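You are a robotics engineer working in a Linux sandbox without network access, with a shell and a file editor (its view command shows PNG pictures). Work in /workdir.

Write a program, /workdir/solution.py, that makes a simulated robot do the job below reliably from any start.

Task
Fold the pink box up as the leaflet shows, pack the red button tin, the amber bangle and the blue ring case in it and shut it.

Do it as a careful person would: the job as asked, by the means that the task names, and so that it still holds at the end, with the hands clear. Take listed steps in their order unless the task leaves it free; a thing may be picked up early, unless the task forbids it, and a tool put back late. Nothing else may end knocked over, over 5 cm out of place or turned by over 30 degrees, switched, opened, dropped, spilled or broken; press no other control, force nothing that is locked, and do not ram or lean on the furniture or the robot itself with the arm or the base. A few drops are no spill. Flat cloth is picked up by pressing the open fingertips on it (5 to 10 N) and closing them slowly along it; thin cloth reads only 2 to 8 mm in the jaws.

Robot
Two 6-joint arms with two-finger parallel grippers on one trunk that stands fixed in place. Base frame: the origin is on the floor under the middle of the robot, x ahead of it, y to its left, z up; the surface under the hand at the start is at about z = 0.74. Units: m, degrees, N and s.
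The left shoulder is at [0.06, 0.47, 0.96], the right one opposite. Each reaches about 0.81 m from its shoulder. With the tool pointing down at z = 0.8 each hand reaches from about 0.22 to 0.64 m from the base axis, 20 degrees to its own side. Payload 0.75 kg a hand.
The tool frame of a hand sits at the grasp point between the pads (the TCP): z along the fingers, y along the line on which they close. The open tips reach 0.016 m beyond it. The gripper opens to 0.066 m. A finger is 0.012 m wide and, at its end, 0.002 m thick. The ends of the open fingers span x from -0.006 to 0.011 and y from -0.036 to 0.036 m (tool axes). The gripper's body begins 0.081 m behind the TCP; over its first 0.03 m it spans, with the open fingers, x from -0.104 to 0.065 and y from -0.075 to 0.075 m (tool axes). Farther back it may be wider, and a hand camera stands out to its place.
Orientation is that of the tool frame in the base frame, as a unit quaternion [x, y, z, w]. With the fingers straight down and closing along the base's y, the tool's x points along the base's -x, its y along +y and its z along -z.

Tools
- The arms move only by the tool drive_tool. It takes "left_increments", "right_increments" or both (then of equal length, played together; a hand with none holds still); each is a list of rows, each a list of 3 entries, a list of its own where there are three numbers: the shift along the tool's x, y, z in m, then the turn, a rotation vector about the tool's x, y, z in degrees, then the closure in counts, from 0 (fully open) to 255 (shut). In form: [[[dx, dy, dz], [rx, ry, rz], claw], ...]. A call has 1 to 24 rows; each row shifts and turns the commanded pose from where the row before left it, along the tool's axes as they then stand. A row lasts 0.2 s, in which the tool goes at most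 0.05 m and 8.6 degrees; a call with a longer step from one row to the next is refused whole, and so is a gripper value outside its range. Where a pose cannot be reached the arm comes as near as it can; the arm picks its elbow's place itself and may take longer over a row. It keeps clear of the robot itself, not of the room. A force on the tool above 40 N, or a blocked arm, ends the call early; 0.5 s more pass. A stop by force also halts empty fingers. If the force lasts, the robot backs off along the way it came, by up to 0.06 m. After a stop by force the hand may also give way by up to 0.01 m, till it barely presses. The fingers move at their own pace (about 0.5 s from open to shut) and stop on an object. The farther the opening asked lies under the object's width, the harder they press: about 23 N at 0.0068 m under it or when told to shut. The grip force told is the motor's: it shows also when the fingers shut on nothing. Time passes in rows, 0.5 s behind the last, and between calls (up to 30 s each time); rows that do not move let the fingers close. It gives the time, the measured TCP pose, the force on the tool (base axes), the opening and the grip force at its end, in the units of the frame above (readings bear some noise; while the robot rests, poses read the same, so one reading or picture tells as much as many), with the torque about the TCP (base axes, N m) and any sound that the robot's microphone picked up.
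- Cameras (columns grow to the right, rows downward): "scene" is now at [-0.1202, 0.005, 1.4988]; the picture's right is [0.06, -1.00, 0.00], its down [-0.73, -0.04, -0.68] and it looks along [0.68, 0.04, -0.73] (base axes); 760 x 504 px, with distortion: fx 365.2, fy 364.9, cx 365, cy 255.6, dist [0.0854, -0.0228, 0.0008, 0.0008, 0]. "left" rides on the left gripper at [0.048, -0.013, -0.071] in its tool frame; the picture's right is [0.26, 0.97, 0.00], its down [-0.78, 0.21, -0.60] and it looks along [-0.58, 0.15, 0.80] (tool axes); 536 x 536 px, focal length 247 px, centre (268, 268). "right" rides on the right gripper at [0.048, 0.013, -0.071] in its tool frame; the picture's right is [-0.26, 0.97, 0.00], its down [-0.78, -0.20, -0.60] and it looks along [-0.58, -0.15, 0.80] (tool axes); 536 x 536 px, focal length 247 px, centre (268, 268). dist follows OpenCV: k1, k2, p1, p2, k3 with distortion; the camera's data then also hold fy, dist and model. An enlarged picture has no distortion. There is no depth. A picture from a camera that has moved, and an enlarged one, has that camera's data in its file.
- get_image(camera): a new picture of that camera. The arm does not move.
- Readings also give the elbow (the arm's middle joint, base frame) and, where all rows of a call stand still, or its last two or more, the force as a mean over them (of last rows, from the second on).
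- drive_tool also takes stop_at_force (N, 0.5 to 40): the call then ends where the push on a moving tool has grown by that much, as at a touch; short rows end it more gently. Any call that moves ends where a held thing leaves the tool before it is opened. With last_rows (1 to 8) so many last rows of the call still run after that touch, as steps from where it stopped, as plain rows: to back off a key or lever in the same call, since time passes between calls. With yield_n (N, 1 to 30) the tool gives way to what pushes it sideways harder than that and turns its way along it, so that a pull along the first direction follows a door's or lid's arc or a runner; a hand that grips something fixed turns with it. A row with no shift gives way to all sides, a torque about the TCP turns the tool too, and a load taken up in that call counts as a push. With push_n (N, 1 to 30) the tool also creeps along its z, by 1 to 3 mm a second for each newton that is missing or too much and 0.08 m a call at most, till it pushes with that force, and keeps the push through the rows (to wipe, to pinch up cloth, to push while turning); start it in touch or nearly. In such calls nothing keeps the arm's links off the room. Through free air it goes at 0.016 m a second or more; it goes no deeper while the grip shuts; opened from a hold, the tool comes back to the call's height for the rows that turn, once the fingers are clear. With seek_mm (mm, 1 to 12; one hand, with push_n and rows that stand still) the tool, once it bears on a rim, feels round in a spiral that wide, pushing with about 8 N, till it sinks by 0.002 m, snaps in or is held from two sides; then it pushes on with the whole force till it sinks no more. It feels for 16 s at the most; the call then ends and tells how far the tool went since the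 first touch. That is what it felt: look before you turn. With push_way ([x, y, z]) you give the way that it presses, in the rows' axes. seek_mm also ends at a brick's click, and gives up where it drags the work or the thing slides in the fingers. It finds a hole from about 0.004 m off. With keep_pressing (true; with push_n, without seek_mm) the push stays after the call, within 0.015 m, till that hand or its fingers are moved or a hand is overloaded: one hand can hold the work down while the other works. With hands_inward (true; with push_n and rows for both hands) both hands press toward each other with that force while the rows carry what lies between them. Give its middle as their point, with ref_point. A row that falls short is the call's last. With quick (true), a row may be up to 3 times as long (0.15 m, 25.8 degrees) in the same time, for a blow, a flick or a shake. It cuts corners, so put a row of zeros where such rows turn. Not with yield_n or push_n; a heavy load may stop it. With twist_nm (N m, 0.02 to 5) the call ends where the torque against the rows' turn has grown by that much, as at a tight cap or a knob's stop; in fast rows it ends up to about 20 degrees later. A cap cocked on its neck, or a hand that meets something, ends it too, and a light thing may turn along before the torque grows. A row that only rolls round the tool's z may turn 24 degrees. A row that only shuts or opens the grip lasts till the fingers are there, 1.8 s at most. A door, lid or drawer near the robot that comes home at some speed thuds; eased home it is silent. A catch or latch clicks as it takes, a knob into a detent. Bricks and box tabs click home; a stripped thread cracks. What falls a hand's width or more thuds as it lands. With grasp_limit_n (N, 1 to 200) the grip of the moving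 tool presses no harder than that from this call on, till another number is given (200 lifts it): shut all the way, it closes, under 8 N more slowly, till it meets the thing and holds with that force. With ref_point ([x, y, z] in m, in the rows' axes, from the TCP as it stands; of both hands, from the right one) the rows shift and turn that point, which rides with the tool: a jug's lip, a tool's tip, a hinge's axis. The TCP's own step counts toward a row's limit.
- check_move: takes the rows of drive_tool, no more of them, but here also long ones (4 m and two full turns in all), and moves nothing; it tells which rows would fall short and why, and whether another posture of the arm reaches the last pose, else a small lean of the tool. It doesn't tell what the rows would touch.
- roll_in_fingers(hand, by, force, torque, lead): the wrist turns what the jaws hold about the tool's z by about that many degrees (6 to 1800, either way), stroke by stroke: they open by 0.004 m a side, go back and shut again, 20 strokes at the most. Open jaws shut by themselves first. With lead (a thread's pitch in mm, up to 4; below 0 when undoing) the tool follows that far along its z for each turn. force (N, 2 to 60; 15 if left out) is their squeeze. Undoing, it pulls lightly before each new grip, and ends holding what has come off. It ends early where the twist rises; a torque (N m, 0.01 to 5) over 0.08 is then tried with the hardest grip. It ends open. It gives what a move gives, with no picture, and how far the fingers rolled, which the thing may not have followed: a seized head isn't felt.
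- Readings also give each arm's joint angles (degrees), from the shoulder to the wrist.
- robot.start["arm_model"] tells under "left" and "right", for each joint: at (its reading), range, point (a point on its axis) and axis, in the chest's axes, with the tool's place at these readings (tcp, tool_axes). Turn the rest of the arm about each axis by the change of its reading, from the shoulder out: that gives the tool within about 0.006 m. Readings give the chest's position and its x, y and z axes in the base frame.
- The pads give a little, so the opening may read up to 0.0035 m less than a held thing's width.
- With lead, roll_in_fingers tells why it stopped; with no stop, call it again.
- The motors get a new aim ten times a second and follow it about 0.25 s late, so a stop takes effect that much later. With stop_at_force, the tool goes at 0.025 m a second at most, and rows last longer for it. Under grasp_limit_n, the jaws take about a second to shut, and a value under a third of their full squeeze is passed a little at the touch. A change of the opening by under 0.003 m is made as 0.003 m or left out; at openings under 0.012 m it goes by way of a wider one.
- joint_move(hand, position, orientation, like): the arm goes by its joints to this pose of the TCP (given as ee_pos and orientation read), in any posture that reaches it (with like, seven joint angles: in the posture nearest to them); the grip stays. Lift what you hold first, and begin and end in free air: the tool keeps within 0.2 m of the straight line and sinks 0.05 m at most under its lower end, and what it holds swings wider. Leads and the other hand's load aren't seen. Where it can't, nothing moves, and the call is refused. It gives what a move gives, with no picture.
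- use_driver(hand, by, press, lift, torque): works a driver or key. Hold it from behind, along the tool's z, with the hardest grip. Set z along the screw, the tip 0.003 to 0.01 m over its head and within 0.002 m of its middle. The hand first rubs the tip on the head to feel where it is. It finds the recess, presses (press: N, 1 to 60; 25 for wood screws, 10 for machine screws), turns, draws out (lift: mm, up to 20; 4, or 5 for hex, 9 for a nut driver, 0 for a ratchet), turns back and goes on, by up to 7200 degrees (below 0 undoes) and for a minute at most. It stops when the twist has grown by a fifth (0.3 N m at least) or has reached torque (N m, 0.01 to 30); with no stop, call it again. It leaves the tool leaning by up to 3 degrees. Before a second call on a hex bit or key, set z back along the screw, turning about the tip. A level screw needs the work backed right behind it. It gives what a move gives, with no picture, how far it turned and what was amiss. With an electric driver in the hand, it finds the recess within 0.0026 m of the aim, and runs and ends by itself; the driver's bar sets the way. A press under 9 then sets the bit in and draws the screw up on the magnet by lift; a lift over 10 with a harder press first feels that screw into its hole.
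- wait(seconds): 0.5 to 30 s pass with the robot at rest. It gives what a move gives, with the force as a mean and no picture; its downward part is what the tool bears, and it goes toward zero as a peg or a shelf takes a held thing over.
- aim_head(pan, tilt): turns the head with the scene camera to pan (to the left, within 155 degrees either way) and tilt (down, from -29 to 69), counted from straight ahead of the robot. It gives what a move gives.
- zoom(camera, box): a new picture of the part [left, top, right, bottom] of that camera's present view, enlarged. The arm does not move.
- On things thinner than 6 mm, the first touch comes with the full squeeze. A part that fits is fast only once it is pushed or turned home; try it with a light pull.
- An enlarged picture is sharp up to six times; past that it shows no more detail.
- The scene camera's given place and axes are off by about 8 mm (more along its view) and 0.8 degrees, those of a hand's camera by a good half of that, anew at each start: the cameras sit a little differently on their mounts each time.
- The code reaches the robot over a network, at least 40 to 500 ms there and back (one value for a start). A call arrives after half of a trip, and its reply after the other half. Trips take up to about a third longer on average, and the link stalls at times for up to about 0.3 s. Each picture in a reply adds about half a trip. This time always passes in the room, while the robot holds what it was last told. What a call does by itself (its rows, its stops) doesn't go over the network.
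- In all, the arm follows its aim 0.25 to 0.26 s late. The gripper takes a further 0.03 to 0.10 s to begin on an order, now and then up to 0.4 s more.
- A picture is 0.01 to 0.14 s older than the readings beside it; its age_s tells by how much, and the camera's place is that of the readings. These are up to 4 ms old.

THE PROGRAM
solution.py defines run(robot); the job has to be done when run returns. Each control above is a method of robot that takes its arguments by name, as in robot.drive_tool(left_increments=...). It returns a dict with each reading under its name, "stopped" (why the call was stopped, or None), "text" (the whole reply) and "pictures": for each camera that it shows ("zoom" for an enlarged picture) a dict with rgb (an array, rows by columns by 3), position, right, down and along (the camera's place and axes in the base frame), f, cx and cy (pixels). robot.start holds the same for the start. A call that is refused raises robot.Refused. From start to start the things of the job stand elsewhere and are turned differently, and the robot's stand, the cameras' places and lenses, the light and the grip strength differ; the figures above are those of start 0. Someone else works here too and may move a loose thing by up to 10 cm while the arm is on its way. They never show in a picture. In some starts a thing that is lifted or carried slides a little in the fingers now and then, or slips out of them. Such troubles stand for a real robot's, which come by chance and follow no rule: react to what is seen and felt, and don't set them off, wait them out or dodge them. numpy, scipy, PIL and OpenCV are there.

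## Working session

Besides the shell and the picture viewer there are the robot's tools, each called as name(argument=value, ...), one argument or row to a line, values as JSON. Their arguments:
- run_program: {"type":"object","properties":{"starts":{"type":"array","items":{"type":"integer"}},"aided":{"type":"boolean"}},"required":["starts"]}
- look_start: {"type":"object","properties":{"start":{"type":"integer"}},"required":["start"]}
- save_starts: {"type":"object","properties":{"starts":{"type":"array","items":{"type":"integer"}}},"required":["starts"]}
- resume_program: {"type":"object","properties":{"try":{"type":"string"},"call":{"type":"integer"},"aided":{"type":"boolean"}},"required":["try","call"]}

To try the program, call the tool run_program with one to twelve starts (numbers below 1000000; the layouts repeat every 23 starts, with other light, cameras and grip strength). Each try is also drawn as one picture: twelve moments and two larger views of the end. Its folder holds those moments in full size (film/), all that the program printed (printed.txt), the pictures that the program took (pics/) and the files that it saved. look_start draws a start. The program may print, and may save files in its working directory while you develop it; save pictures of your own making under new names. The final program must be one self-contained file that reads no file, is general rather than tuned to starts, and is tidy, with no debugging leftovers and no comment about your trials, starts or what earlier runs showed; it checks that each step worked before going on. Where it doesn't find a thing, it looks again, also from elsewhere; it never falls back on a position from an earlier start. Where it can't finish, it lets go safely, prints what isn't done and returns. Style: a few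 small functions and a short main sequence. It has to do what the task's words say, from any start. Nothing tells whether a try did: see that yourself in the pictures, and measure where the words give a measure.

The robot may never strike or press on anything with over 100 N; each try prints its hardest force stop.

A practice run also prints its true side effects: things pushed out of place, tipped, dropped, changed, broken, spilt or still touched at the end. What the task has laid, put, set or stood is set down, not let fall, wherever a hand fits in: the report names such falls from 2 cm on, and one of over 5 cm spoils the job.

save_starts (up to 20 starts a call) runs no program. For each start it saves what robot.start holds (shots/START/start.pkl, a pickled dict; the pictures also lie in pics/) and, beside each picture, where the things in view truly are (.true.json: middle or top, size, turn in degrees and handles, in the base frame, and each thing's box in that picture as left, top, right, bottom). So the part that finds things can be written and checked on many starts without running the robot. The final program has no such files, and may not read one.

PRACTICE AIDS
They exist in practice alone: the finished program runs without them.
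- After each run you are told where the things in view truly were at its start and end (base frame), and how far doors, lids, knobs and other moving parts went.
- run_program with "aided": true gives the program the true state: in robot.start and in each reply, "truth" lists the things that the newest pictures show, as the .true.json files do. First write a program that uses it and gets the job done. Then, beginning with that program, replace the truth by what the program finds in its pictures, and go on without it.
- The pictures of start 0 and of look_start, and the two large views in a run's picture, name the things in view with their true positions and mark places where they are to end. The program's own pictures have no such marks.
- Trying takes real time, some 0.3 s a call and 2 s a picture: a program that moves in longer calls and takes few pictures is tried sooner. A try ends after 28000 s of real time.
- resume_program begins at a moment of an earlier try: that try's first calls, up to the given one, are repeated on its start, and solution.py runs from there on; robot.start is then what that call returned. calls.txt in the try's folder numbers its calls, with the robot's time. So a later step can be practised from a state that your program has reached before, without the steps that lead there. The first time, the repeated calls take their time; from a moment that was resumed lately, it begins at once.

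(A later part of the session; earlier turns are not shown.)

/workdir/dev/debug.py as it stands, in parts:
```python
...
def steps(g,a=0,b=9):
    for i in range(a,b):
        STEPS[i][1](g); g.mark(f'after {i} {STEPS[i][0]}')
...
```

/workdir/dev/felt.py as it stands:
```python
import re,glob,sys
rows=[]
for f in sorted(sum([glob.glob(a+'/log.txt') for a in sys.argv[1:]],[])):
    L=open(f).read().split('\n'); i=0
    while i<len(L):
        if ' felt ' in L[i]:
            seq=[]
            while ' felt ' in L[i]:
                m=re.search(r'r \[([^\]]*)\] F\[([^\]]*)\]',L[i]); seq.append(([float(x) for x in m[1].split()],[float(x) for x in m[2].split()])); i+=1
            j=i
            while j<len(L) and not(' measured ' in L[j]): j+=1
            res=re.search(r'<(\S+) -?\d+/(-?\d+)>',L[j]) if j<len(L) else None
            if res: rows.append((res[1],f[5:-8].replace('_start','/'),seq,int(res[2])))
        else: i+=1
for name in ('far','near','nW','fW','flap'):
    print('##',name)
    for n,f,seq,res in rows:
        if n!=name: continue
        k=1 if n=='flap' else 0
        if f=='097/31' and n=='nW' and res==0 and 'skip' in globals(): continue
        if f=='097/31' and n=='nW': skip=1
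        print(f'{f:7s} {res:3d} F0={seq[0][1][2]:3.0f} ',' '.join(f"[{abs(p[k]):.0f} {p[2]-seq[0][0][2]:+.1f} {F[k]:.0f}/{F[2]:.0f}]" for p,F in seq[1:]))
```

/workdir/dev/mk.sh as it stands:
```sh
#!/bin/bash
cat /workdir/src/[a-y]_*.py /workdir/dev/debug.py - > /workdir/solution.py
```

```bash
cd /workdir && cat src/d_rig.py src/i_main.py; cat dev/debug.py
```

```text
# ---------------------------------------------------------------- driving the robot


class Trouble(Exception):
    """A step did not work."""


def read_pose(readings, hand):
    return np.array(readings[hand + "_ee_pos"], float), Rotation.from_quat(readings[hand + "_orientation"]).as_matrix()


def between(A, B, t):
    return A[0] + t * (B[0] - A[0]), A[1] @ expm(t * logm(A[1].T @ B[1]))


def rows_through(way):
    """The way, a list of poses with their openings, cut into steps that a row may take."""
    rows = way[:1]
    for (last, _), (pose, opening) in zip(way, way[1:]):
        d = change(last, pose)
        n = int(np.ceil(max(np.linalg.norm(d[:3]) / 0.049, np.degrees(np.linalg.norm(d[3:])) / 8.5, 1e-9)))
        rows += [(between(last, pose, i / n), opening) for i in range(1, n + 1)]
    for i in range(len(rows) - 2, 0, -1):
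        if abs(rows[i][1] - rows[i + 1][1]) < 0.0033:  # the gripper makes no smaller steps
            rows[i] = rows[i][0], rows[i + 1][1]
    return rows


def row(last, pose, opening):
    d = change(last, pose)
    return [d[:3].tolist(), np.degrees(d[3:]).tolist(), int(round(255 * (1 - np.clip(opening / OPEN, 0, 1))))]


class Arm:
    """What one arm was last asked for: a true pose, a push and the tool's point that gives it."""

    def __init__(self, pose):
        self.pose, self.push, self.point, self.command = pose, np.zeros(3), TIP, pose
        self.q, self.drag, self.trim, self.opening = None, np.zeros(6), np.zeros(6), OPEN
        self.lost = False


class Rig:
    """The robot, driven in true poses of the base frame."""

    def __init__(self, robot):
        self.robot, self.readings, self.belief, self.clicks = robot, dict(robot.start), Belief(), 0
        self.scene = Picture(robot.start["pictures"]["scene"])
        self.arms = {hand: Arm(read_pose(self.readings, hand)) for hand in HANDS}
        for hand, arm in self.arms.items():
            picture = Picture(robot.start["pictures"][hand])
            self.belief.mount[hand] = find_mount(picture, comp(inv(arm.pose), picture.pose))
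            self.anchor(hand)

    def call(self, control, **arguments):
        reply = getattr(self.robot, control)(**arguments)
        self.readings.update(reply)
        self.clicks += str(reply.get("heard")).count("click")
        return reply

    def joints(self, hand):
        told = np.delete(np.array(self.readings[hand + "_joint angles"], float), 2)
        return joints_for(hand, read_pose(self.readings, hand), told)[0]

    def tool(self, hand):
        return self.belief.tool(hand, self.joints(hand))

    def force(self, hand):
        return np.array(self.readings[hand + "_force"], float)

    def opening(self, hand):
        return self.readings[hand + "_opening"]

    def restart(self, hand, command):
        arm = self.arms[hand]
        arm.command, arm.pose, arm.q = command, self.tool(hand), self.joints(hand)
        arm.push, arm.drag, arm.trim, arm.lost = np.zeros(3), np.zeros(6), np.zeros(6), False

    def anchor(self, hand):
        """Send the arm to where it is, so that its commanded pose is known."""
        p, R = read_pose(self.readings, hand)
        self.call("joint_move", hand=hand, position=p.tolist(), orientation=Rotation.from_matrix(R).as_quat().tolist())
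        self.restart(hand, (p, R))

    def command(self, hand, pose, push, point):
        """The pose to command so that the tool comes to a true pose and its point pushes with that force."""
        arm = self.arms[hand]
        q = self.belief.joints(hand, pose, arm.q)
        axes, points, tool = chain(hand, q)
        levers = np.cross(axes, put(tool, point) - points)
        q = q + np.degrees(levers @ push / STIFFNESS)
        arm.drag = np.clip(arm.drag + (q - arm.q) / 0.08, -1, 1)
        arm.trim = arm.trim * np.exp(-abs(q - arm.q) / 10)
        arm.q, arm.pose, arm.push, arm.point = q, pose, push, point
        load = np.clip(1 + push[2] / 20, 0.3, 1)
        friction = np.array([0.1, -1.6 * levers[1, 2] * load, 0.42 * load, 0.15, 0.18, 0.18])
        return chain(hand, q + arm.drag * friction + SAG * levers[:, 2] + arm.trim)[2]

    def plan(self, hand, poses, push=(0, 0, 0), point=TIP, step=0.025, turn=7.0, openings=None):
        """The commands through these poses; `push` is one force to end with, or one for each pose."""
        arm, way = self.arms[hand], []
        for i, (pose, force) in enumerate(zip(poses, np.broadcast_to(np.array(push, float), (len(poses), 3)))):
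            pose = pose[0] + max(TABLE - 0.004 - put(pose, TIP)[2], 0) * Z, pose[1]
            start, before, d = arm.pose, arm.push, change(arm.pose, pose)
            width, wider = arm.opening, 0 if openings is None else openings[i] - arm.opening
            n = int(np.ceil(max(np.linalg.norm(d[:3]) / step, np.degrees(np.linalg.norm(d[3:])) / turn,
                                np.linalg.norm(force - before) / 4, abs(wider) / 0.0036, 1e-9)))
            way += [(self.command(hand, between(start, pose, t), before + t * (force - before), point),
                     width + (t - 1 / n) * wider) for t in np.arange(1, n + 1) / n]
            arm.opening += wider
        return way

    def drive(self, ways, rest=1, **options):
        """Play each hand's commands and rest for some rows; tells whether a held thing stayed in the fingers."""
        ways = {hand: [(self.arms[hand].command, None)] + way for hand, way in ways.items()}
        ways = {hand: rows_through(way + [(way[-1][0], self.arms[hand].opening)] * rest) for hand, way in ways.items()}
        count = max(map(len, ways.values()))
        for hand, way in ways.items():
            way += [(way[-1][0], self.arms[hand].opening)] * (count - len(way))
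        for i in range(0, count - 1, 24):
            rows = {hand + "_increments": [row(last, *now) for (last, _), now in zip(way[i:i + 24], way[i + 1:])]
                    for hand, way in ways.items()}
            reply = self.call("drive_tool", **options, **rows)
            if reply["stopped"]:
                for hand in HANDS:
                    self.restart(hand, read_pose(reply, hand))
                    self.arms[hand].lost = True
                if "left the tool" in reply["stopped"]:
                    return False
                raise Trouble("an arm met something")
            for hand in ways:
                self.arms[hand].lost |= hand + " hand out of reach" in reply["text"]
        for hand, way in ways.items():
            self.arms[hand].command = way[-1][0]
        return True

    def move(self, hand, poses, opening=None, push=(0, 0, 0), point=TIP, step=0.025, turn=7.0, openings=None,
             **options):
        if opening is not None:
            self.arms[hand].opening = opening
        return self.drive({hand: self.plan(hand, poses, push, point, step, turn, openings)}, **options)

    def grip(self, hand, opening, **options):
        return self.move(hand, [], opening, **options)

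    def shift(self, hand, by, opening=None, **options):
        p, R = self.arms[hand].pose
        return self.move(hand, [(p + by, R)], opening, **options)

    def travel(self, hand, pose, opening=None, height=0.11):
        """Rise, swing over by the joints and come down to a pose."""
        def raised(pose):
            return pose[0] + max(0, TABLE + height - put(pose, TIP)[2]) * Z, pose[1]

        arm = self.arms[hand]
        if arm.lost:
            self.move(hand, [raised(arm.pose)])
            self.anchor(hand)
        start, end = raised(arm.pose), raised(pose)
        a, b = joints_for(hand, start, arm.q)[0], joints_for(hand, end)[0]
        way = [chain(hand, a + t * (b - a))[2] for t in np.linspace(0, 1, int(abs(b - a).max() / 7) + 2)]
        way = [(between(start, end, t)[0], R) for t, (_, R) in zip(np.linspace(0, 1, len(way)), way)]
        return self.move(hand, way + [pose], opening, step=0.04, turn=8.0, rest=2)

    def park(self, hand):
        pose = np.array([0.27, 0.36 if hand == "left" else -0.44, 1.0]), aim(0, 0, 90)
        if np.linalg.norm(change(self.arms[hand].pose, pose)) > 0.001:
            self.travel(hand, pose, OPEN)

    def withdraw(self):
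        """Let go of everything and take both hands away."""
        for _ in range(3):
            with suppress(Trouble, self.robot.Refused):
                for hand, arm in self.arms.items():
                    if arm.pose[0][2] < TABLE + 0.2:
                        self.move(hand, [self.tool(hand)], rest=0)
                        self.grip(hand, min(self.opening(hand) + 0.012, OPEN), grasp_limit_n=200, rest=3)
                        self.shift(hand, -0.07 * arm.pose[1][:, 2])
                for hand in HANDS:
                    self.park(hand)
                return

    def settle(self, hand, poses, within=0.0008, point=TIP, **options):
        """Go through poses in free air and take out what the soft joints leave at the last."""
        arm = self.arms[hand]
        self.move(hand, poses, rest=2, **options)
        for _ in range(3):
            if np.linalg.norm(put(arm.pose, point) - put(self.tool(hand), point)) < within:
                break
            arm.trim, arm.q = arm.trim + np.clip(0.7 * (arm.q - self.joints(hand)), -0.5, 0.5), self.joints(hand)
            self.move(hand, [arm.pose])

    def at(self, point, axes, of=TIP):
        """The tool pose that puts its point `of` on a point of the box frame, with axes given in that frame."""
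        return comp(self.belief.box(), (np.asarray(point, float) - axes @ of, axes))

    def where(self, hand, point=TIP):
        """A point of the tool in the box frame."""
        return put(comp(inv(self.belief.box()), self.tool(hand)), point)

    def say(self, *a, **k):
        pass

    def picture(self, camera):
        return Picture(self.call("get_image", camera=camera)["pictures"][camera])

    def close_up(self, points):
        """An enlarged scene picture that holds these points."""
        p = self.scene.project(self.belief.camera("scene", self.scene), np.asarray(points))
        size = np.array(self.scene.light.shape[::-1], float)
        half = size * np.clip((np.ptp(p, axis=0) / size).max() * 1.15, 1 / 6, 0.99) / 2
        middle = np.clip((p.min(0) + p.max(0)) / 2, half, size - half)
        return Picture(self.call("zoom", camera="scene", box=[*(middle - half), *(middle + half)])["pictures"]["zoom"])

    def wide_view(self):
        return self.close_up(PLAN[::25, ::25].reshape(-1, 3))

    def look(self, hand):
        """Update the belief from a hand camera's picture of the box."""
        return self.belief.update(hand, self.picture(hand), self.joints(hand), (50, 40, 30, 20, 12, 8, 5, 3, 3))

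    def measure(self, folds):
        """Fit the box, and some folds within their ranges, to a scene picture; tells how much card strays."""
        belief = self.belief
        swept = np.vstack([card_points({**belief.angles, **{name: ends[i] for name, ends in folds.items()}})
                           for i in (0, 1)])
        picture = self.close_up(put(belief.box(), swept))
        belief.doubt_box(0.01)
        for step, doubt, joint in ((6, 6, True), (2, 2, False)):
            for name in folds:
                choices = {fold: np.arange(folds[fold][0], folds[fold][1] + 1, step)
                           for fold in folds if fold == name or joint and fold == PANELS[name][0]}
                for fold, angle in find_folds(picture, belief.view("scene", picture), belief.angles, choices).items():
                    belief.expect(fold, angle, doubt)
            agree = belief.update("scene", picture, reaches=(40, 30, 20, 12, 8, 5, 3, 3))
        seen, stray = card_match(picture, belief.view("scene", picture), belief.angles)
        self.say(f"measured {agree} {seen:.2f} {stray:.3f}", picture=picture)
        return stray if agree >= 60 and seen > 0.5 else 1.0

    def search(self, folds, spread=45):
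        """Look for the box all over the table, with the doubtful folds at the ends and the middle of their ranges."""
        def found(guess):
            return find_card(picture, belief.camera("scene", picture), {**belief.angles, **guess}, belief.place, spread)

        belief, picture = self.belief, self.wide_view()
        belief.x[Belief.BOX] = found({})[1:]
        guess = max(({name: np.interp(t, (0, 2), ends) for name, ends in folds.items()} for t in range(3)), key=found)
        belief.x[Belief.BOX] = found(guess)[1:]
        for name, angle in guess.items():
            belief.expect(name, angle, 10)

    def survey(self, folds=()):
        """With both hands out of the way, see where the box is and how some of its folds stand."""
        for hand in HANDS:
            self.park(hand)
        before, folds, fits = self.belief, dict(folds), []
        bent = {name: (max(angle - 48, 0), angle + 18) for name, angle in before.angles.items() if angle > 5}
        for i, doubtful in enumerate((folds, folds, {**bent, **folds})):
            self.belief = deepcopy(before)
            if i:
                self.search(folds)
            stray = self.measure(doubtful)
            fits.append((stray + 0.004 * i, i, self.belief))
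            if stray < 0.008:
                break
        stray, _, self.belief = min(fits)
        if stray > 0.15:
            self.belief = before
            raise Trouble("the box is not to be seen as it should be")
        return self.belief.angles

    def until(self, done, action, failure, tries=3):
        """Do something, again if need be, until a check shows that it is done."""
        for left in range(tries, -1, -1):
            try:
                if done():
                    return
                if left:
                    action()
            except (Trouble, self.robot.Refused) as trouble:
                self.say(f"TROUBLE {trouble}")
                self.withdraw()
        raise Trouble(failure)
# ---------------------------------------------------------------- the job


def learn_hands(g):
    """Look at the flat blank with each hand from several sides, to learn how far the arms are off their readings."""
    x, y, _ = g.belief.place
    for hand, s in (("right", -1), ("left", 1)):
        middle = np.array([np.clip(x, 0.35, 0.4), s * max(s * y, -0.05), TABLE])
        for point, axes in ((mm(-60, 60 * s, 110), aim(15, -90 * s, 90)),
                            (mm(-50, 40 * s, 90), aim(35, -110 * s, 90 - 50 * s)),
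                            (mm(20, 50 * s, 80), aim(25, -20 * s, 90 - 90 * s))):
            g.move(hand, [(middle + point - axes @ TIP, axes)], rest=3)
            g.look(hand)
        g.park(hand)


def find_blank(g):
    """Look for the flat blank ahead, and to the sides if it is not there."""
    for hand in HANDS:
        g.park(hand)
    for pan in (0, -15, 15, 0):
        g.call("aim_head", pan=pan, tilt=54)
        g.scene = g.picture("scene")
        g.search({}, 180)
        with suppress(Trouble):
            g.survey()
            break
    else:
        raise Trouble("the blank is not to be seen")
    learn_hands(g)


def place_blank(g):
    g.survey()
    bring(g, 0.34, -0.15)
    learn_hands(g)
    g.belief.trust_scene()


STEPS = (("finding the blank", find_blank), ("making room", clear_table), ("placing the blank", place_blank),
         ("the side walls", fold_side_walls), ("the ears", fold_all_ears), ("the front wall", fold_front),
         ("the wings and the flap", fold_wings_and_flap), ("packing", pack_things), ("shutting the lid", shut_box))


def run(robot):
    g, left = Rig(robot), list(STEPS)
    try:
        while left:
            left[0][1](g)
            del left[0]
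    except (Trouble, robot.Refused) as trouble:
        print(f"Stopped because {trouble}. Not done: {', '.join(name for name, _ in left)}.")
    g.withdraw()
import pickle, traceback, time
np.set_printoptions(precision=4, suppress=True, linewidth=170)
LOG = open('log.txt', 'w')
def log(*a): print(*a, file=LOG); LOG.flush()
NAMES={'front wall':'front','wall top':'top','inner wall':'inner','back wall':'back','lid':'lid','lid flap':'flap','left side':'far','right side':'near','left front ear':'far front ear','left back ear':'far back ear','right front ear':'near front ear','right back ear':'near back ear','left lid wing':'far wing','right lid wing':'near wing'}
def short(k): return k if ' ' not in k else k[0]+''.join(w[0] for w in k.split()[1:]).upper()
def overlay(pic,camera,ang):
    im=pic.data['rgb'][...,::-1].copy()
    for k,T in panel_poses(ang).items(): cv2.polylines(im,[np.round(np.clip(pic.project(camera,put(T,PANELS[k][3])),-4000,4000)*8).astype(np.int32)],True,(0,255,0),1,cv2.LINE_AA,3)
    return im
class Dev(Rig):
    def __init__(s,robot):
        s.T={}; s.last={}; s.n=0; s.k=0
        if robot.start['time_s']>0:
            st=pickle.load(open('/workdir/dev/state.pkl','rb')); s.__dict__.update(st); s.belief=Belief(); s.belief.__dict__.update(st['belief']); s.scene=Picture(st['scene']); s.arms={h:Arm(None) for h in HANDS}; [s.arms[h].__dict__.update(st['arms'][h]) for h in HANDS]; s.robot=robot; s.readings.update(robot.start)
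        else: super().__init__(robot)
        s.note(robot.start)
    def note(s,r):
        for t in r.get('truth',[]): s.T[t['name'].replace('pink box ','')]=t
    def call(s,c,**a):
        r=super().call(c,**a); s.n+=1; s.note(r)
        if r.get('stopped'): log('   STOP',s.n,r['stopped'][:110])
        for l in r['text'].split('\n'):
            if any(w in l for w in('sound','heard','click','thud','short','out of reach')): log('   TEXT',s.n,l[:150])
        return r
    def mark(s,name):
        st={k:v for k,v in s.__dict__.items() if k not in('robot','say')}; st['belief']=dict(s.belief.__dict__); st['arms']={h:dict(a.__dict__) for h,a in s.arms.items()}; st['scene']=s.scene.data; st['readings']={k:v for k,v in s.readings.items() if k!='pictures'}
        pickle.dump(st,open(f'state_{s.n}.pkl','wb')); log('== mark',name,'call',s.n,'t',s.readings['time_s'])
    def true_angles(s): return {NAMES[k]:t['now'] for k,t in s.T.items() if k in NAMES}
    def measure(s,folds):
        s.folds=folds; s.before=dict(s.belief.__dict__,x=s.belief.x.copy(),P=s.belief.P.copy()); return super().measure(folds)
    def say(s,tag,h=None,F=TIP,picture=None,thing=None,place=None):
        b=s.T.get('pink box'); B=s.belief.box(); o=f'{s.n} {tag:7s}'
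        if h:
            T=comp(inv(B),s.tool(h)); o+=f" {h[0]} {(put(T,F)*1000).round(1)} F{(B[1].T@s.force(h)).round(0)} op{s.opening(h)*1000:.0f}/{s.readings[h+'_gripper_force']:.0f}"
        if picture:
            o+=' '+' '.join(f"<{short(k)} {s.belief.angles[k]:.0f}/{s.true_angles().get(k,-99):.0f}>" for k in s.folds)+f" at{(s.belief.place*[1000,1000,57.3]).round().astype(int)}"
            cv2.imwrite(f'fit_{s.n}.jpg',overlay(picture,s.belief.view('scene',picture),s.belief.angles))
            pickle.dump((dict(picture.data,rgb=cv2.imencode('.png',picture.data['rgb'])[1]),s.before,s.folds,s.true_angles()),open(f'fit_{s.n}.pkl','wb'))
        if thing:
            t=s.T.get(thing.name); o+=' none' if place is None else f" {(place*[1000,1000,57.3,1000]).round().astype(int)}"+(f" err{((place[:2]-t['centre'][:2])*1000).round()} {(np.degrees(place[2])-t['yaw']+45)%90-45:.0f} tilt{t['tilt']}" if t else '')
        o+=' '+' '.join(f'{short(k)}={v:.0f}' if abs(v)>9 else f'{short(k)}={v}' for k,v in s.true_angles().items() if abs(v)>2.5 and abs(v-s.last.get(k,0))>1.5); s.last=s.true_angles()
        if b: o+=f" box{((np.array(b['centre'])-B[0])*1000).round().astype(int)}{(b['yaw']-np.degrees(s.belief.x[38]))%360-180:.0f} {b['tilt'] or ''}"
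        log(o)
    def snap(s,P=None,r=0.1):
        P=put(s.belief.box(),np.zeros(3) if P is None else P); return s.close_up([P-r*Y,P+r*Y])
def steps(g,a=0,b=9):
    for i in range(a,b):
        STEPS[i][1](g); g.mark(f'after {i} {STEPS[i][0]}')
def run(robot):
    g=Dev(robot)
    try: main(g)
    except Exception: log(traceback.format_exc()[-700:])
    g.mark('end')
```

```bash
cd /workdir && cat src/a_geometry.py; ls runs/104_start16; cat runs/104_start16/printed.txt | tail -20
```

```text
"""Fold the pink mailer box, pack the three things in it and shut it."""
from contextlib import suppress
from copy import deepcopy
from itertools import product
from typing import NamedTuple

import cv2
import numpy as np
from scipy.optimize import least_squares
from scipy.spatial import cKDTree
from scipy.spatial.transform import Rotation

# ---------------------------------------------------------------- geometry
# A pose is a pair (position, rotation matrix).

X, Y, Z = np.eye(3)
TABLE = 0.74
HANDS = ("left", "right")


def unit(v):
    v = np.asarray(v, float)
    return v / np.linalg.norm(v)


def expm(w):
    return cv2.Rodrigues(np.array(w, float))[0]


def logm(R):
    return Rotation.from_matrix(R).as_rotvec()


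def rot(axis, degrees):
    return expm(unit(axis) * np.radians(degrees))


def comp(A, B):
    return A[0] + A[1] @ B[0], A[1] @ B[1]


def inv(A):
    return -A[1].T @ A[0], A[1].T


def put(A, points):
    return np.asarray(points, float) @ A[1].T + A[0]


def nudge(A, x):
    """The pose shifted and turned by x along its own axes."""
    return comp(A, (x[:3], expm(x[3:6])))


def change(A, B):
    p, R = comp(inv(A), B)
    return np.r_[p, logm(R)]


def frame(z, y):
    z = unit(z)
    y = unit(np.asarray(y, float) - z * np.dot(y, z))
    return np.column_stack([np.cross(y, z), y, z])


def aim(lean, toward, closing):
    """Tool axes: leaning `lean` degrees, tips toward the azimuth `toward`; upright, y lies at the azimuth `closing`."""
    return rot(rot(Z, toward) @ -Y, lean) @ frame(-Z, rot(Z, closing) @ X)


def mm(*values):
    return np.array(values, float) / 1000


# ---------------------------------------------------------------- the arms

UPPER, FORE, WRIST = 0.3058, 0.3, 0.1998
LOW = np.array([-175, -104, 2, -125, 10, -175])
HIGH = np.array([175, 70, 178, 125, 126, 175])
STIFFNESS = np.array([63, 270, 220, 25, 45, 10])
SAG = np.array([0, 2.15, 1.85, 2.6, 0, 0])
TOOL_AXES = np.array([[0, 0, 1.0], [0, 1, 0], [-1, 0, 0]])
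OPEN = 0.066


def shoulder(hand):
    return np.array([0.06, 0.47 if hand == "left" else -0.47, 0.96])


def chain(hand, q):
    """The joints' axes, a point on each, and the tool's pose."""
    s = 1 if hand == "right" else -1
    links = (shoulder(hand), 0 * X, 0.0595 * X + 0.3 * Z, FORE * X, 0 * X, 0 * X)
    p, R, axes, points = np.zeros(3), np.eye(3), [], []
    for axis, link, angle in zip((s * Z, Y, Y, s * X, Y, s * X), links, q - np.array([0, 0, 90, 0, 0, 0])):
        p = p + R @ link
        axes.append(R @ axis)
        points.append(p)
        R = R @ expm(axis * np.radians(angle))
    return np.array(axes), np.array(points), (p + WRIST * R[:, 0], R @ TOOL_AXES)


def joints_for(hand, pose, like=None):
    """Elbow-up joint angles for a pose (nearest to `like`), and the reach that is left."""
    s = 1 if hand == "right" else -1
    w = pose[0] - WRIST * pose[1][:, 2] - shoulder(hand)
    heading, out, far = np.arctan2(w[1], w[0]), np.hypot(w[0], w[1]), np.linalg.norm(w)
    up = np.arctan2(w[2], out) + np.arccos(min(1, (UPPER**2 + far**2 - FORE**2) / (2 * UPPER * far)))
    fore = np.arctan2(w[2] - UPPER * np.sin(up), out - UPPER * np.cos(up))
    M = (expm(Z * heading) @ expm(-Y * fore)).T @ pose[1] @ TOOL_AXES.T
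    q2 = 78.78 - np.degrees(up)
    options = []
    for k in (1, -1):
        wrist = np.degrees([s * np.arctan2(k * M[1, 0], -k * M[2, 0]), k * np.arccos(np.clip(M[0, 0], -1, 1)),
                            s * np.arctan2(k * M[0, 1], k * M[0, 2])])
        q = np.r_[s * np.degrees(heading), q2, 90 - np.degrees(fore) - q2, wrist]
        options.append(q if like is None else like + (q - like + 180) % 360 - 180)
    q = options[0] if like is None else min(options, key=lambda q: np.abs(q - like).sum())
    return q, UPPER + FORE - far


def comfort(hand, poses):
    """How far, in degrees or mm, the arm stays from the ends of its joints and of its reach along these poses."""
    q, spare = joints_for(hand, poses[0])[0], []
    for pose in poses:
        q, reach = joints_for(hand, pose, q)
        spare.append(min((q - LOW).min(), (HIGH - q).min(), 1000 * reach - 5))
    return min(spare)


def pad(side, opening=OPEN):
    """The end of one finger's gripping face, in the tool's frame."""
    return np.array([0.003, side * opening / 2, 0.016])


TIP = pad(0)


def finger(side, opening=OPEN, length=0.03):
    """The corners of a finger's wedge, from its end back."""
    return np.array([(x, side * y, 0.016 - b) for b in (0, length)
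                     for x in (-0.0018 - 0.343 * b, 0.008 + 0.209 * b)
                     for y in (opening / 2 + 0.091 * b, opening / 2 + 0.0021 + 0.413 * b)])


def hand_points(opening):
    """Points on the fingers, the gripper's body and its cameras."""
    parts = (-35, 35, 77, -74), (35, 66, 20, -52), (-118, -35, 25, -100), (-118, -35, 25, -164)
    faces = [mm(x, y, z) for x0, x1, half, z in parts
             for x in np.linspace(x0, x1, 8) for y in np.linspace(-half, half, half // 5 + 1)]
    return np.vstack([faces] + [finger(side, opening, length) for side in (1, -1) for length in mm(15, 30, 45, 60)])


def lowest(axes, opening=OPEN):
    """The lowest corner of the fingers' ends, in the tool's frame, when the tool has these axes."""
    corners = np.vstack([finger(side, opening)[:4] for side in (1, -1)])
    heights = corners @ axes[2]
    return corners[heights < heights.min() + 1e-4].mean(0)


# ---------------------------------------------------------------- the blank
# Box frame: origin under the middle of the floor, y toward the front wall, x toward the far side.


def blank():
    """Each panel's parent, a point on its crease, its way out from there and its outline."""
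    def strip(half):
        return half + [(-x, y) for x, y in half[::-1]]

    panels = {
        "floor": (None, (0, 0), (0, 0), strip([(86.3, -75.7), (86.3, 75.4)])),
        "front": ("floor", (0, 75.4), (0, 1), strip([(86.3, 75.4), (86.3, 127.9)])),
        "top": ("front", (0, 127.9), (0, 1), strip([(83.5, 127.9), (83.5, 133.8)])),
        "inner": ("top", (0, 133.8), (0, 1), strip([(83.3, 133.8), (80.4, 183.3), (65.6, 183.3), (62.2, 185.8),
                                                    (32.4, 185.8), (29.1, 183.3)])),
        "back": ("floor", (0, -75.7), (0, -1), strip([(86.3, -128.3), (86.3, -75.7)])),
        "lid": ("back", (0, -128.3), (0, -1), strip([(82.3, -270.5), (82.3, -128.3)])),
        "flap": ("lid", (0, -270.5), (0, -1), strip([(65.7, -314.3), (77.3, -270.5)])),
    }
    wall = [(86.3, -72.7), (138.2, -72.7), (138.2, 72.7), (86.3, 72.7)]
    ear = [(88.8, 72.7), (136.3, 72.7), (136.3, 111.4), (126.3, 131.3), (88.8, 131.3)]
    wing = [(82.3, -264.2), (126.6, -246.7), (126.6, -182.7), (118.3, -166), (109.2, -151.7), (100.2, -141.7),
            (91.1, -135.5), (82.3, -133.7)]
    for s, side in ((1, "far"), (-1, "near")):
        panels[side] = ("floor", (s * 86.3, 0), (s, 0), [(s * x, y) for x, y in wall][::s])
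        panels[side + " wing"] = ("lid", (s * 82.3, 0), (s, 0), [(s * x, y) for x, y in wing][::s])
        for e, end in ((1, " front ear"), (-1, " back ear")):
            panels[side + end] = (side, (0, e * 72.7), (0, e), [(s * x, e * y) for x, y in ear][::s * e])
    return {name: (parent, mm(*at, 0), np.array([*out, 0.0]), np.array([mm(*p, 0) for p in outline]))
            for name, (parent, at, out, outline) in panels.items()}


PANELS = blank()
CREASES = list(PANELS)[1:]


def panel_poses(angles):
    poses = {"floor": (0.001 * Z, np.eye(3))}
    for name in CREASES:
        parent, at, out, _ = PANELS[name]
        R = expm(np.array([out[1], -out[0], 0]) * np.radians(angles.get(name, 0)))
        poses[name] = comp(poses[parent], (at - R @ at, R))
    return poses


def rim(outline, gap=0.003):
    """Points along an outline, and its direction at each."""
    points, ways = [], []
    for a, b in zip(outline, np.roll(outline, -1, 0)):
        n = int(np.linalg.norm(b - a) / gap)
        points += [a + (b - a) * (i + 0.5) / n for i in range(n)]
        ways += [unit(b - a)] * n
    return np.array(points), np.array(ways)


RIMS = {name: rim(panel[3]) for name, panel in PANELS.items()}


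def cut_edge(name):
    """The points of a panel's rim that lie on no crease."""
    creases = [PANELS[other][1:3] for other in CREASES if name in (other, PANELS[other][0])]
    points = RIMS[name][0]
    return points[np.all([abs((points - at) @ out) > 1e-4 for at, out in creases], 0)]


CUTS = {name: cut_edge(name) for name in CREASES}


def card_points(angles):
    """Points along all the panels' rims, in the box frame."""
    return np.vstack([put(pose, RIMS[name][0]) for name, pose in panel_poses(angles).items()])


def hidden(eye, points, poses):
    """Which points lie behind a panel, seen from the eye."""
    behind = np.zeros(len(points), bool)
    for name, pose in poses.items():
        e, p, outline = put(inv(pose), eye), put(inv(pose), points), PANELS[name][3][:, :2]
        t = e[2] / (e[2] - p[:, 2:] + 1e-12)
        hit = e[:2] + t * (p[:, :2] - e[:2])
        behind |= ((t > 0) & (t < 0.996) & (hit > outline.min(0)) & (hit < outline.max(0))).all(1)
    return behind


def standing(place):
    """The pose of something that stands on the table at (x, y, yaw)."""
    return np.array([place[0], place[1], TABLE]), expm(Z * place[2])


# ---------------------------------------------------------------- the things to pack


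class Thing(NamedTuple):
    name: str
    hues: tuple
    colours: tuple  # saturations at which it may stand out
    contrast: float  # the least by which it does
    fringe: float  # thinner patches of its colour are the edges of other things
    corners: np.ndarray
    square: bool
    width: float  # between the jaws
    wide: float  # the opening that goes over it
    grip: np.ndarray  # where the fingertips go
    slot: np.ndarray  # its place in the box


def prism(radius, height, sides):
    return np.array([rot(Z, (i + 0.5) * 360 / sides) @ mm(radius, 0, z) for i in range(sides) for z in (0, height)])


THINGS = (
    Thing("amber bangle", (13, 38), (0.42, 0.6), -1, 0, prism(29, 18, 24), False,
          0.004, 0.03, mm(0, 27, 6), mm(8, -36, 0)),
    Thing("red button tin", (-5, 13), (0.27, 0.36, 0.43, 0.5), 0.1, 0.012, prism(26, 19, 24), False,
          0.052, OPEN, mm(0, 0, 6), mm(-34, 16, 0)),
    Thing("blue ring case", (208, 246), (0.27,), -1, 0.003, prism(31, 24, 4), True,
          0.045, OPEN, mm(0, 0, 7), mm(45, 20, 0)))
calls.txt
film
film.png
pics
printed.txt
solution.py
Stopped because the far wing panel does not stay up. Not done: the wings and the flap, packing, shutting the lid.
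```

```bash
cd /workdir && dev/mk.sh <<'E'
def main(g): steps(g,0,7)
E
python3 dev/felt.py 'runs/103_*' 'runs/101_*' | sed -n '/## far/,/## near/p;/## fW/,/## flap/p'
```

```text
## far
101/31   26 F0=  8  [141 -0.2 -5/7] [131 -0.2 6/2]
101/48   29 F0=  8  [142 -0.2 -7/7] [130 +0.3 4/-1]
101/49   16 F0=  8  [139 +0.3 -7/7] [126 +0.2 3/-0]
101/50   10 F0=  9  [143 +0.2 -6/6] [131 +0.3 4/1]
101/51   10 F0=  9  [141 -0.1 -7/9] [133 +0.2 5/3]
101/52    9 F0=  6  [141 -0.2 -6/5] [130 -0.1 5/3]
101/53    7 F0=  9  [140 -0.3 -7/5] [129 -0.2 6/2]
103/54    6 F0= 12  [142 -0.1 -5/8] [132 +0.0 6/3]
103/55   25 F0=  8  [140 -0.1 -6/6] [130 +0.1 6/1]
103/56    8 F0=  9  [141 +0.1 -6/7] [131 +0.5 6/2]
103/57   10 F0=  6  [142 +0.1 -5/4] [132 -0.1 5/2]
103/69   15 F0= 10  [140 +0.0 -6/8] [130 +0.0 7/2]
103/70    8 F0= 10  [142 +0.1 -3/5] [130 +0.1 6/2]
103/74    8 F0=  6  [141 +0.2 -5/6] [130 +0.3 5/2]
## near
## fW
101/31   11 F0=  8  [127 +0.0 -4/7] [118 +0.1 5/3]
101/32    9 F0=  8  [129 +0.0 -5/5] [118 +0.1 4/2]
101/48   10 F0= 13  [129 +0.0 -6/6] [120 +0.1 6/2]
101/49   11 F0= 11  [128 -0.1 -4/3] [117 -0.1 6/1]
101/50   10 F0= 13  [126 +0.1 -4/4] [114 +0.2 4/2]
101/51    6 F0=  8  [129 -0.2 -6/7] [121 +0.2 6/2]
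101/52    8 F0=  4  [128 +0.0 -6/7] [118 +0.4 4/1]
101/53    9 F0=  8  [129 -0.2 -3/3] [118 -0.3 6/1]
103/54    0 F0=  9  [128 +0.1 -3/3] [113 +0.3 3/0]
103/54    3 F0=  7  [128 +0.3 -5/4] [117 +0.2 6/3]
103/55   14 F0= 12  [129 +0.1 -5/6] [119 +0.1 6/2]
103/56    7 F0=  6  [127 -0.2 -8/6] [116 +0.1 6/1]
103/57   11 F0=  6  [129 -0.1 -3/4] [119 +0.0 6/3]
103/69   13 F0= 10  [127 +0.1 -5/4] [116 +0.0 6/3]
103/70    6 F0= 10  [131 +0.2 -5/6] [121 +0.1 5/2]
103/74    9 F0=  6  [127 +0.2 -3/2] [117 +0.1 4/0]
103/76    6 F0=  7  [128 +0.3 -4/0] [117 -0.2 5/1]
## flap
```

run_program(
  starts=[16],
  aided=true,
)

```text
start 16: the program ran to its end; ended at 1972 s after 787 calls; force stops 1, the hardest at 40 N; side effects: none; picture: runs/105_start16/film.png
truly, at the start (base frame, m): pink box middle [0.357, -0.002, 0.741], turned -144.0 degrees; red button tin middle [0.497, 0.362, 0.749], turned 167.0 degrees; pink box inside top [0.358, -0.003, 0.742], turned -144.0 degrees; amber bangle middle [0.545, 0.172, 0.749], turned 48.0 degrees; blue ring case middle [0.279, 0.245, 0.752], turned -180.0 degrees; small folded orange t-shirt middle [0.39, 0.535, 0.771], turned -89.0 degrees; small folded blue t-shirt middle [0.393, 0.539, 0.75], turned -91.0 degrees; pink box right side middle [0.266, -0.068, 0.741], turned to -0.0 degrees (shut 90.0, open 0.0); pink box right front ear middle [0.206, 0.015, 0.741], turned to -0.0 degrees (shut 90.0, open 0.0); pink box right back ear middle [0.326, -0.15, 0.741], turned to 0.0 degrees (shut 90.0, open 0.0); pink box front wall middle [0.297, 0.081, 0.741], turned to -0.0 degrees (shut 90.0, open 0.0); pink box back wall middle [0.417, -0.084, 0.741], turned to -0.0 degrees (shut 90.0, open 0.0); pink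 box wall top middle [0.28, 0.105, 0.741], turned to -0.0 degrees (shut 90.0, open 0.0); pink box inner wall middle [0.263, 0.128, 0.741], turned to -0.0 degrees (shut 90.0, open 0.0); pink box left front ear middle [0.388, 0.147, 0.741], turned to -0.0 degrees (shut 90.0, open 0.0); pink box left side middle [0.448, 0.065, 0.741], turned to -0.0 degrees (shut 90.0, open 0.0)
truly, at the end (base frame, m): pink box middle [0.347, -0.008, 0.741], turned 178.0 degrees; red button tin middle [0.497, 0.362, 0.749], turned 167.0 degrees; pink box inside top [0.346, -0.01, 0.743], turned 178.0 degrees; amber bangle middle [0.545, 0.172, 0.749], turned 48.0 degrees; blue ring case middle [0.279, 0.245, 0.752], turned -180.0 degrees; pink box lid flap middle [0.337, -0.29, 0.76], turned to 59.5 degrees (shut 90.0, open 0.0); small folded orange t-shirt middle [0.39, 0.535, 0.771], turned -89.0 degrees; small folded blue t-shirt middle [0.393, 0.539, 0.75], turned -91.0 degrees; pink box right lid wing middle [0.256, -0.208, 0.761], turned to 85.0 degrees (shut 90.0, open 0.0); pink box lid middle [0.34, -0.208, 0.741], turned to -0.0 degrees (shut 90.0, open 0.0); pink box left lid wing middle [0.42, -0.214, 0.761], turned to 94.3 degrees (shut 90.0, open 0.0); pink box wall top middle [0.349, 0.065, 0.794], turned to 84.6 degrees (shut 90.0, open 0.0); pink box right front ear middle [0.292, 0.066, 0.768], turned to 89.6 degrees (shut 90.0, open 0.0); pink box front wall middle [0.349, 0.067, 0.768], turned to 89.5 degrees (shut 90.0, open 0.0); pink box inner wall middle [0.349, 0.061, 0.768], turned to 94.6 degrees (shut 90.0, open 0.0); pink box left front ear middle [0.406, 0.062, 0.768], turned to 89.6 degrees (shut 90.0, open 0.0)
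truly, parts that move: pink box right side turns from 90 (shut) to 0 (open) degrees: -0 at the start, -0 to 144 on the way, 89.5 at the end; pink box right front ear turns from 90 (shut) to 0 (open) degrees: -0 at the start, -14.5 to 149.3 on the way, 89.6 at the end; pink box right back ear turns from 90 (shut) to 0 (open) degrees: 0 at the start, -14.4 to 149.6 on the way, 85 at the end; pink box front wall turns from 90 (shut) to 0 (open) degrees: -0 at the start, -1.7 to 90.5 on the way, 89.5 at the end; pink box back wall turns from 90 (shut) to 0 (open) degrees: -0 at the start, -1.5 to 1.1 on the way, -0 at the end; pink box wall top turns from 90 (shut) to 0 (open) degrees: -0 at the start, -0.2 to 100.4 on the way, 84.6 at the end; pink box inner wall turns from 90 (shut) to 0 (open) degrees: -0 at the start, -0 to 107.8 on the way, 94.6 at the end; pink box left front ear turns from 90 (shut) to 0 (open) degrees: -0 at the start, -8.6 to 147.3 on the way, 89.6 at the end
```

```bash
cd /workdir && d=runs/105_start16; grep -n -e mark -e measured -e TROUBLE -e STOP $d/log.txt | cut -c1-140 | tail -45
```

```text
105:304 measured 507 0.99 0.000 <nBE 84/85> <nFE -9/-9> <near 87/85> at[ 392 -150    0] near=85 nBE=85 box[-2 -1  1]-0 
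109:321 measured 496 0.99 0.000 <nBE 84/85> <nFE 88/85> <near 88/85> at[ 392 -150    0] near=85 nFE=85 box[-2 -1  2]-1 
110:322 measured 489 0.99 0.000 <fBE 2/-1> <fFE -0/-1> <far 83/84> at[ 392 -150    0]  box[-2 -1  2]-1 
111:323 measured 493 0.99 0.000  at[ 392 -150    0]  box[-2 -1  2]-1 
112:332 measured 381 0.96 0.000  at[ 334 -150    0]  box[-3  0  1]-0 
116:349 measured 424 0.96 0.000 <fBE 86/86> <fFE -0/-1> <far 85/85> at[ 337 -151    1] far=85 fBE=86 box[-3  0  1]-1 
120:366 measured 485 0.97 0.000 <fBE 86/86> <fFE 84/83> <far 85/85> at[ 345 -149    3] fFE=83 far=85 box[-3  0  2]-0 
121:== mark after 4 the ears call 366 t 961.2
122:367 measured 478 0.98 0.000 <front 0/-1> at[ 345 -149    3]  box[-3  0  2]-0 
128:387 measured 329 0.93 0.000 <front 18/16> at[ 324 -113   -1] far=85 box[-3  0  1]-0 
129:== mark started call 387 t 1018.5
130:388 measured 330 0.93 0.000 <front 18/16> <top -0/1> at[ 324 -113   -1]  box[-3  0  1]-0 
140:408 measured 321 0.93 0.000 <front 11/11> <top 54/48> at[ 325 -112   -1]  box[-3  0  1]-0 
141:== mark creased call 408 t 1086.3
142:409 measured 319 0.93 0.000 <front 12/11> <top 54/48> <inner -0/5> at[ 325 -111   -1]  box[-3 -1  1]-0 
164:   STOP 435 stopped in row 1 (right hand): the force on the tool passed its limit at 40 N (the readings are from after the
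165:435 TROUBLE an arm met something  box[-5  3  1]2 
166:448 measured 370 0.93 0.000 <fBE 87/86> <nBE 86/85> at[ 323 -109    2]  box[-3  1  1]-1 
167:== mark after 5 the front wall call 448 t 1170.6
168:449 measured 372 0.93 0.000  at[ 323 -109    2]  box[-3  1  1]-1 
169:458 measured 455 0.97 0.000  at[400 -12   0]  box[-1  0  1]-0 
170:459 measured 468 0.97 0.000 <nW 1/0> at[400 -12   0]  box[-1  0  1]-0 
181:482 measured 474 0.97 0.000 <nW 1/0> at[399 -12   1]  box[-1  0  1]-0 
196:514 measured 434 0.97 0.000 <nW 26/24> at[401 -14   2] nW=24 box[-1  1  1]-0 
207:   STOP 532 stopped in row 2 (right hand): the held thing left the tool; the commanded pose is now the measured one
208:544 measured 447 0.97 0.000 <nW 50/48> at[400 -16   4] nW=48 box[-1  0  1]-1 
216:568 measured 544 0.96 0.000 <nW 76/72> at[400 -15   5] nW=72 box[-1 -1  1]-0 
217:569 measured 533 0.96 0.000  at[400 -15   5]  box[-1 -1  1]-0 
218:578 measured 485 0.96 0.000  at[399 -11   0]  box[-1  0  1]-1 
226:600 measured 494 0.97 0.000 <nW 88/85> at[399 -12   0] nW=85 box[-1  0  1]-1 
227:601 measured 495 0.97 0.000  at[399 -12   0]  box[-1  0  1]-1 
228:610 measured 485 0.96 0.000  at[349  -9   0]  box[-2  0  1]0 
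229:611 measured 476 0.96 0.000 <fW 0/0> at[349  -9   0]  box[-2  0  1]0 
240:635 measured 385 0.95 0.000 <fW 5/4> at[345  -9  -2]  box[-2  1  1]0 
255:669 measured 312 0.95 0.000 <fW 28/24> at[338 -11  -5] fW=24 box[-1  1  1]-1 
256:670 measured 313 0.94 0.000  at[339 -11  -5]  box[-2  1  1]-1 
257:680 measured 492 0.96 0.000  at[350 -10   0]  box[-1  1  1]-1 
264:698 measured 481 0.96 0.000 <fW 41/36> at[347 -11  -1] fW=36 box[-1  0  1]-0 
272:723 measured 494 0.96 0.000 <fW 95/94> at[347 -13  -1] fW=94 box[-2  0  1]-1 
273:724 measured 498 0.96 0.000 <flap 1/0> at[347 -13  -1]  box[-2  0  1]-1 
288:757 measured 456 0.96 0.000 <flap 30/26> at[347  -7  -1] flap=26 box[-1  0  1]-1 
296:   STOP 771 stopped in row 5 (right hand): the held thing left the tool; the commanded pose is now the measured one
300:787 measured 495 0.97 0.000 <flap 61/60> at[349  -9  -2] flap=60 box[-2  1  1]-0 
301:== mark after 6 the wings and the flap call 787 t 1971.1
302:== mark end call 787 t 1971.1
```

```bash
cd /workdir && d=runs/105_start16; sed -n '170,196p;229,272p' $d/log.txt | cut -c1-150; grep -n -e "far wing" runs/104_start16/calls.txt | head -3; sed -n 1,5p runs/104_start16/calls.txt | cut -c1-300; wc -l runs/104_start16/calls.txt
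```

```text
459 measured 468 0.97 0.000 <nW 1/0> at[400 -12   0]  box[-1  0  1]-0 
465 felt    r [-132.2 -215.6   -0.9] F[-0. -1.  1.] op63/0  box[-1  0  1]-0 
467 felt    r [-135.7 -217.5   -1. ] F[1. 1. 6.] op62/0  box[-1  0  1]-0 
468 felt    r [-120.2 -219.7   -0.9] F[-1. -1.  1.] op63/0  box[1 0 1]1 
470  b-2.0 x4 r [-120.1 -221.2   -1. ] F[ 5.  3. 20.] op61/10  box[0 0 1]1 
472  b-2.0 x6 r [-120.  -222.5   -0.5] F[ 1.  3. 16.] op50/8  box[0 0 1]1 
473  b-0.0 x8 r [-120.  -223.     0.4] F[ 3.  3. 18.] op50/9  box[0 0 1]1 
474  b4.0 x8 r [-120.1 -223.5    3.8] F[ 2.  2. 22.] op50/8 nW=6.3 box[-1  0  1]1 
475  b12.0 x6 r [-118.6 -223.6   10.2] F[-1.  1. 23.] op49/8 nW=14 box[-1  0  1]1 
476  b21.0 x8 r [-104.7 -224.3   12.4] F[ 0.  2. 18.] op35/0  box[-2  0  1]1 
476 held     box[-2  0  1]1 
482 measured 474 0.97 0.000 <nW 1/0> at[399 -12   1]  box[-1  0  1]-0 
488 felt    r [-132.2 -214.3   -1. ] F[ 0. -2. 11.] op62/0  box[-1  0  1]-0 
490 felt    r [-134.8 -216.8   -0.9] F[1. 1. 7.] op62/0  box[-1  0  1]-0 
491 felt    r [-121.7 -218.9   -1.2] F[-3. -2.  3.] op62/0  box[0 0 1]1 
493  b-2.1 x5 r [-120.7 -219.6   -1.3] F[ 4.  3. 23.] op60/10  box[0 0 1]1 
495  b-2.1 x7 r [-120.3 -220.2   -0.7] F[ 3.  4. 12.] op49/9  box[0 0 1]1 
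496  b-0.1 x8 r [-120.2 -220.7    0.6] F[ 3.  2. 20.] op49/8 nW=2.6 box[0 0 1]1 
497  b3.9 x8 r [-119.9 -220.7    3.7] F[ 4.  3. 19.] op48/7 nW=6.4 box[0 0 1]1 
498  b12.0 x3 r [-118.8 -220.9    9.9] F[-2. -1. 27.] op48/7 nW=15 box[0 0 1]1 
499  b21.0 x0 r [-116.1 -221.    17. ] F[-3. -1. 24.] op48/6 nW=24 box[0 0 1]1 
500  b30.0 x-2 r [-112.5 -221.1   23.5] F[-5. -2. 22.] op47/5 nW=34 box[0 0 1]1 
501  b38.0 x-6 r [-108.7 -221.1   28.5] F[-5. -2. 20.] op46/5 nW=42 box[0 0 1]1 
502  b46.0 x-5 r [-105.7 -220.9   31.6] F[-9. -2. 16.] op42/5 nW=48 box[0 0 1]1 
505 hold    l [ 0.5 72.8 53.3] F[-2.  2. 16.] op0/21  box[1 0 1]1 
505 held     box[1 0 1]1 
514 measured 434 0.97 0.000 <nW 26/24> at[401 -14   2] nW=24 box[-1  1  1]-0 
611 measured 476 0.96 0.000 <fW 0/0> at[349  -9   0]  box[-2  0  1]0 
618 felt    r [ 129.1 -215.    -3. ] F[-1. -1.  9.] op62/0  box[-2  0  1]0 
620 felt    r [ 128.1 -216.6   -2.7] F[-6. -4.  5.] op62/0  box[-3 -1  1]-1 
621 felt    r [ 117.3 -217.4   -2.7] F[5. 1. 2.] op63/0  box[-5  1  1]-2 
623  b-2.4 x-0 r [ 117.2 -216.7   -2.3] F[-4. -1. 20.] op61/10  box[-5  1  1]-2 
625  b-2.4 x-2 r [ 117.5 -217.    -2.1] F[-2.  0. 23.] op56/8  box[-5  1  1]-2 
626  b-0.4 x-1 r [ 117.4 -216.7   -0.6] F[ 0.  0. 20.] op56/9 fW=3.4 box[-5  1  1]-2 
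627  b3.6 x0 r [ 116.7 -216.7    3.2] F[ 1.  1. 19.] op56/7 fW=8.1 box[-5  1  1]-2 
628  b12.0 x2 r [ 114.9 -216.9   11.8] F[ 4.  2. 19.] op55/8 fW=19 box[-5  1  1]-2 
629  b21.0 x7 r [  99.6 -217.7   14.6] F[-1.  0. 14.] op41/0 fW=4.2 box[-4  1  1]-2 
629 held     box[-4  1  1]-2 
635 measured 385 0.95 0.000 <fW 5/4> at[345  -9  -2]  box[-2  1  1]0 
642 felt    r [ 127.2 -215.8   -2.7] F[ 0. -0.  6.] op62/0  box[-2  1  1]-1 
644 felt    r [ 127.8 -216.6   -2.2] F[-3. -1.  2.] op62/0  box[-3 -1  1]-1 
645 felt    r [ 115.7 -216.8   -2.6] F[4. 1. 2.] op62/0  box[-5  1  1]-3 
647  b-1.6 x-1 r [ 115.3 -216.1   -1.4] F[-4. -2. 21.] op61/11  box[-5  1  1]-3 
649  b-1.6 x0 r [ 115.6 -216.5   -1.9] F[-1. -1. 21.] op60/7  box[-5  1  1]-3 
650  b0.4 x0 r [ 115.3 -216.1    0.3] F[-1.  0. 21.] op59/6 fW=5.8 box[-5  1  1]-3 
651  b4.4 x-0 r [ 115.1 -216.1    4.5] F[-0.  1. 22.] op59/8 fW=11 box[-5  1  1]-3 
652  b12.0 x2 r [ 113.1 -216.    12. ] F[ 2.  2. 19.] op58/7 fW=21 box[-5  1  1]-3 
653  b21.0 x4 r [ 109.2 -216.1   20.7] F[ 3.  2. 17.] op57/7 fW=32 box[-5  1  1]-3 
654  b30.0 x8 r [ 103.2 -217.3   26.7] F[ 5.  1. 12.] op52/5 fW=41 box[-6  1  1]-3 
655  b38.0 x7 r [  97.8 -219.2   27.4] F[ 7.  2. 18.] op44/5  box[-9  0  1]-4 
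656  b46.0 x2 r [  94.5 -218.8   30.4] F[ 5.  1. 22.] op42/5 fW=47 box[-9  0  1]-4 
660 hold    l [-0.2 74.4 52.1] F[-2.  3. 15.] op0/22  box[-9  0  1]-4 
660 held     box[-9  0  1]-4 
669 measured 312 0.95 0.000 <fW 28/24> at[338 -11  -5] fW=24 box[-1  1  1]-1 
670 measured 313 0.94 0.000  at[339 -11  -5]  box[-2  1  1]-1 
680 measured 492 0.96 0.000  at[350 -10   0]  box[-1  1  1]-1 
688  b0.8 x4 r [ 122.8 -217.5    1.1] F[ 1.  2. 16.] op62/8  box[-1  1  1]-1 
689  b2.8 x5 r [ 122.2 -217.4    3.3] F[ 1.  1. 20.] op61/8 fW=28 box[-1  1  1]-1 
690  b6.8 x7 r [ 120.8 -217.3    7. ] F[ 3.  3. 17.] op60/7 fW=34 box[-1  1  1]-1 
691  b12.0 x8 r [ 118.3 -217.5   11.9] F[ 6.  3. 19.] op59/8 fW=42 box[-1  1  1]-1 
692  b21.0 x8 r [ 105.5 -217.9   17. ] F[ 2.  3. 14.] op48/2 fW=70 box[-1  1  1]-1 
692 held     box[-1  1  1]-1 
698 measured 481 0.96 0.000 <fW 41/36> at[347 -11  -1] fW=36 box[-1  0  1]-0 
706 wiped x2 r [ 105.5 -216.3    0.9] F[ 2.  1. 14.] op50/1 fW=57 box[-1  0  1]-0 
707 wiped x8 r [  93.8 -216.7   10.9] F[ 5.  4. 14.] op40/0 fW=85 box[-1  0  1]-0 
708 wiped x7 r [  80.2 -216.6   15.2] F[ 2.  2. 19.] op29/0 fW=110 box[-1  0  1]-0 
709 wiped x2 r [  65.4 -215.8   11.6] F[ 5.  1. 22.] op15/0 fW=145 box[-1  0  1]-0 
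710 wiped x1 r [  62.1 -216.2    7.6] F[ 6.  2. 16.] op9/1 fW=157 box[-2 -1  1]-0 
714 hold    l [ 0.4 74.4 52. ] F[-1.  4. 14.] op0/20  box[-2 -1  1]-0 
714 held     box[-2 -1  1]-0 
723 measured 494 0.96 0.000 <fW 95/94> at[347 -13  -1] fW=94 box[-2  0  1]-1 
1 1.0 s joint_move
2 2.0 s joint_move
3 4.7 s drive_tool
4 8.5 s drive_tool
5 10.1 s aim_head
774 runs/104_start16/calls.txt
```

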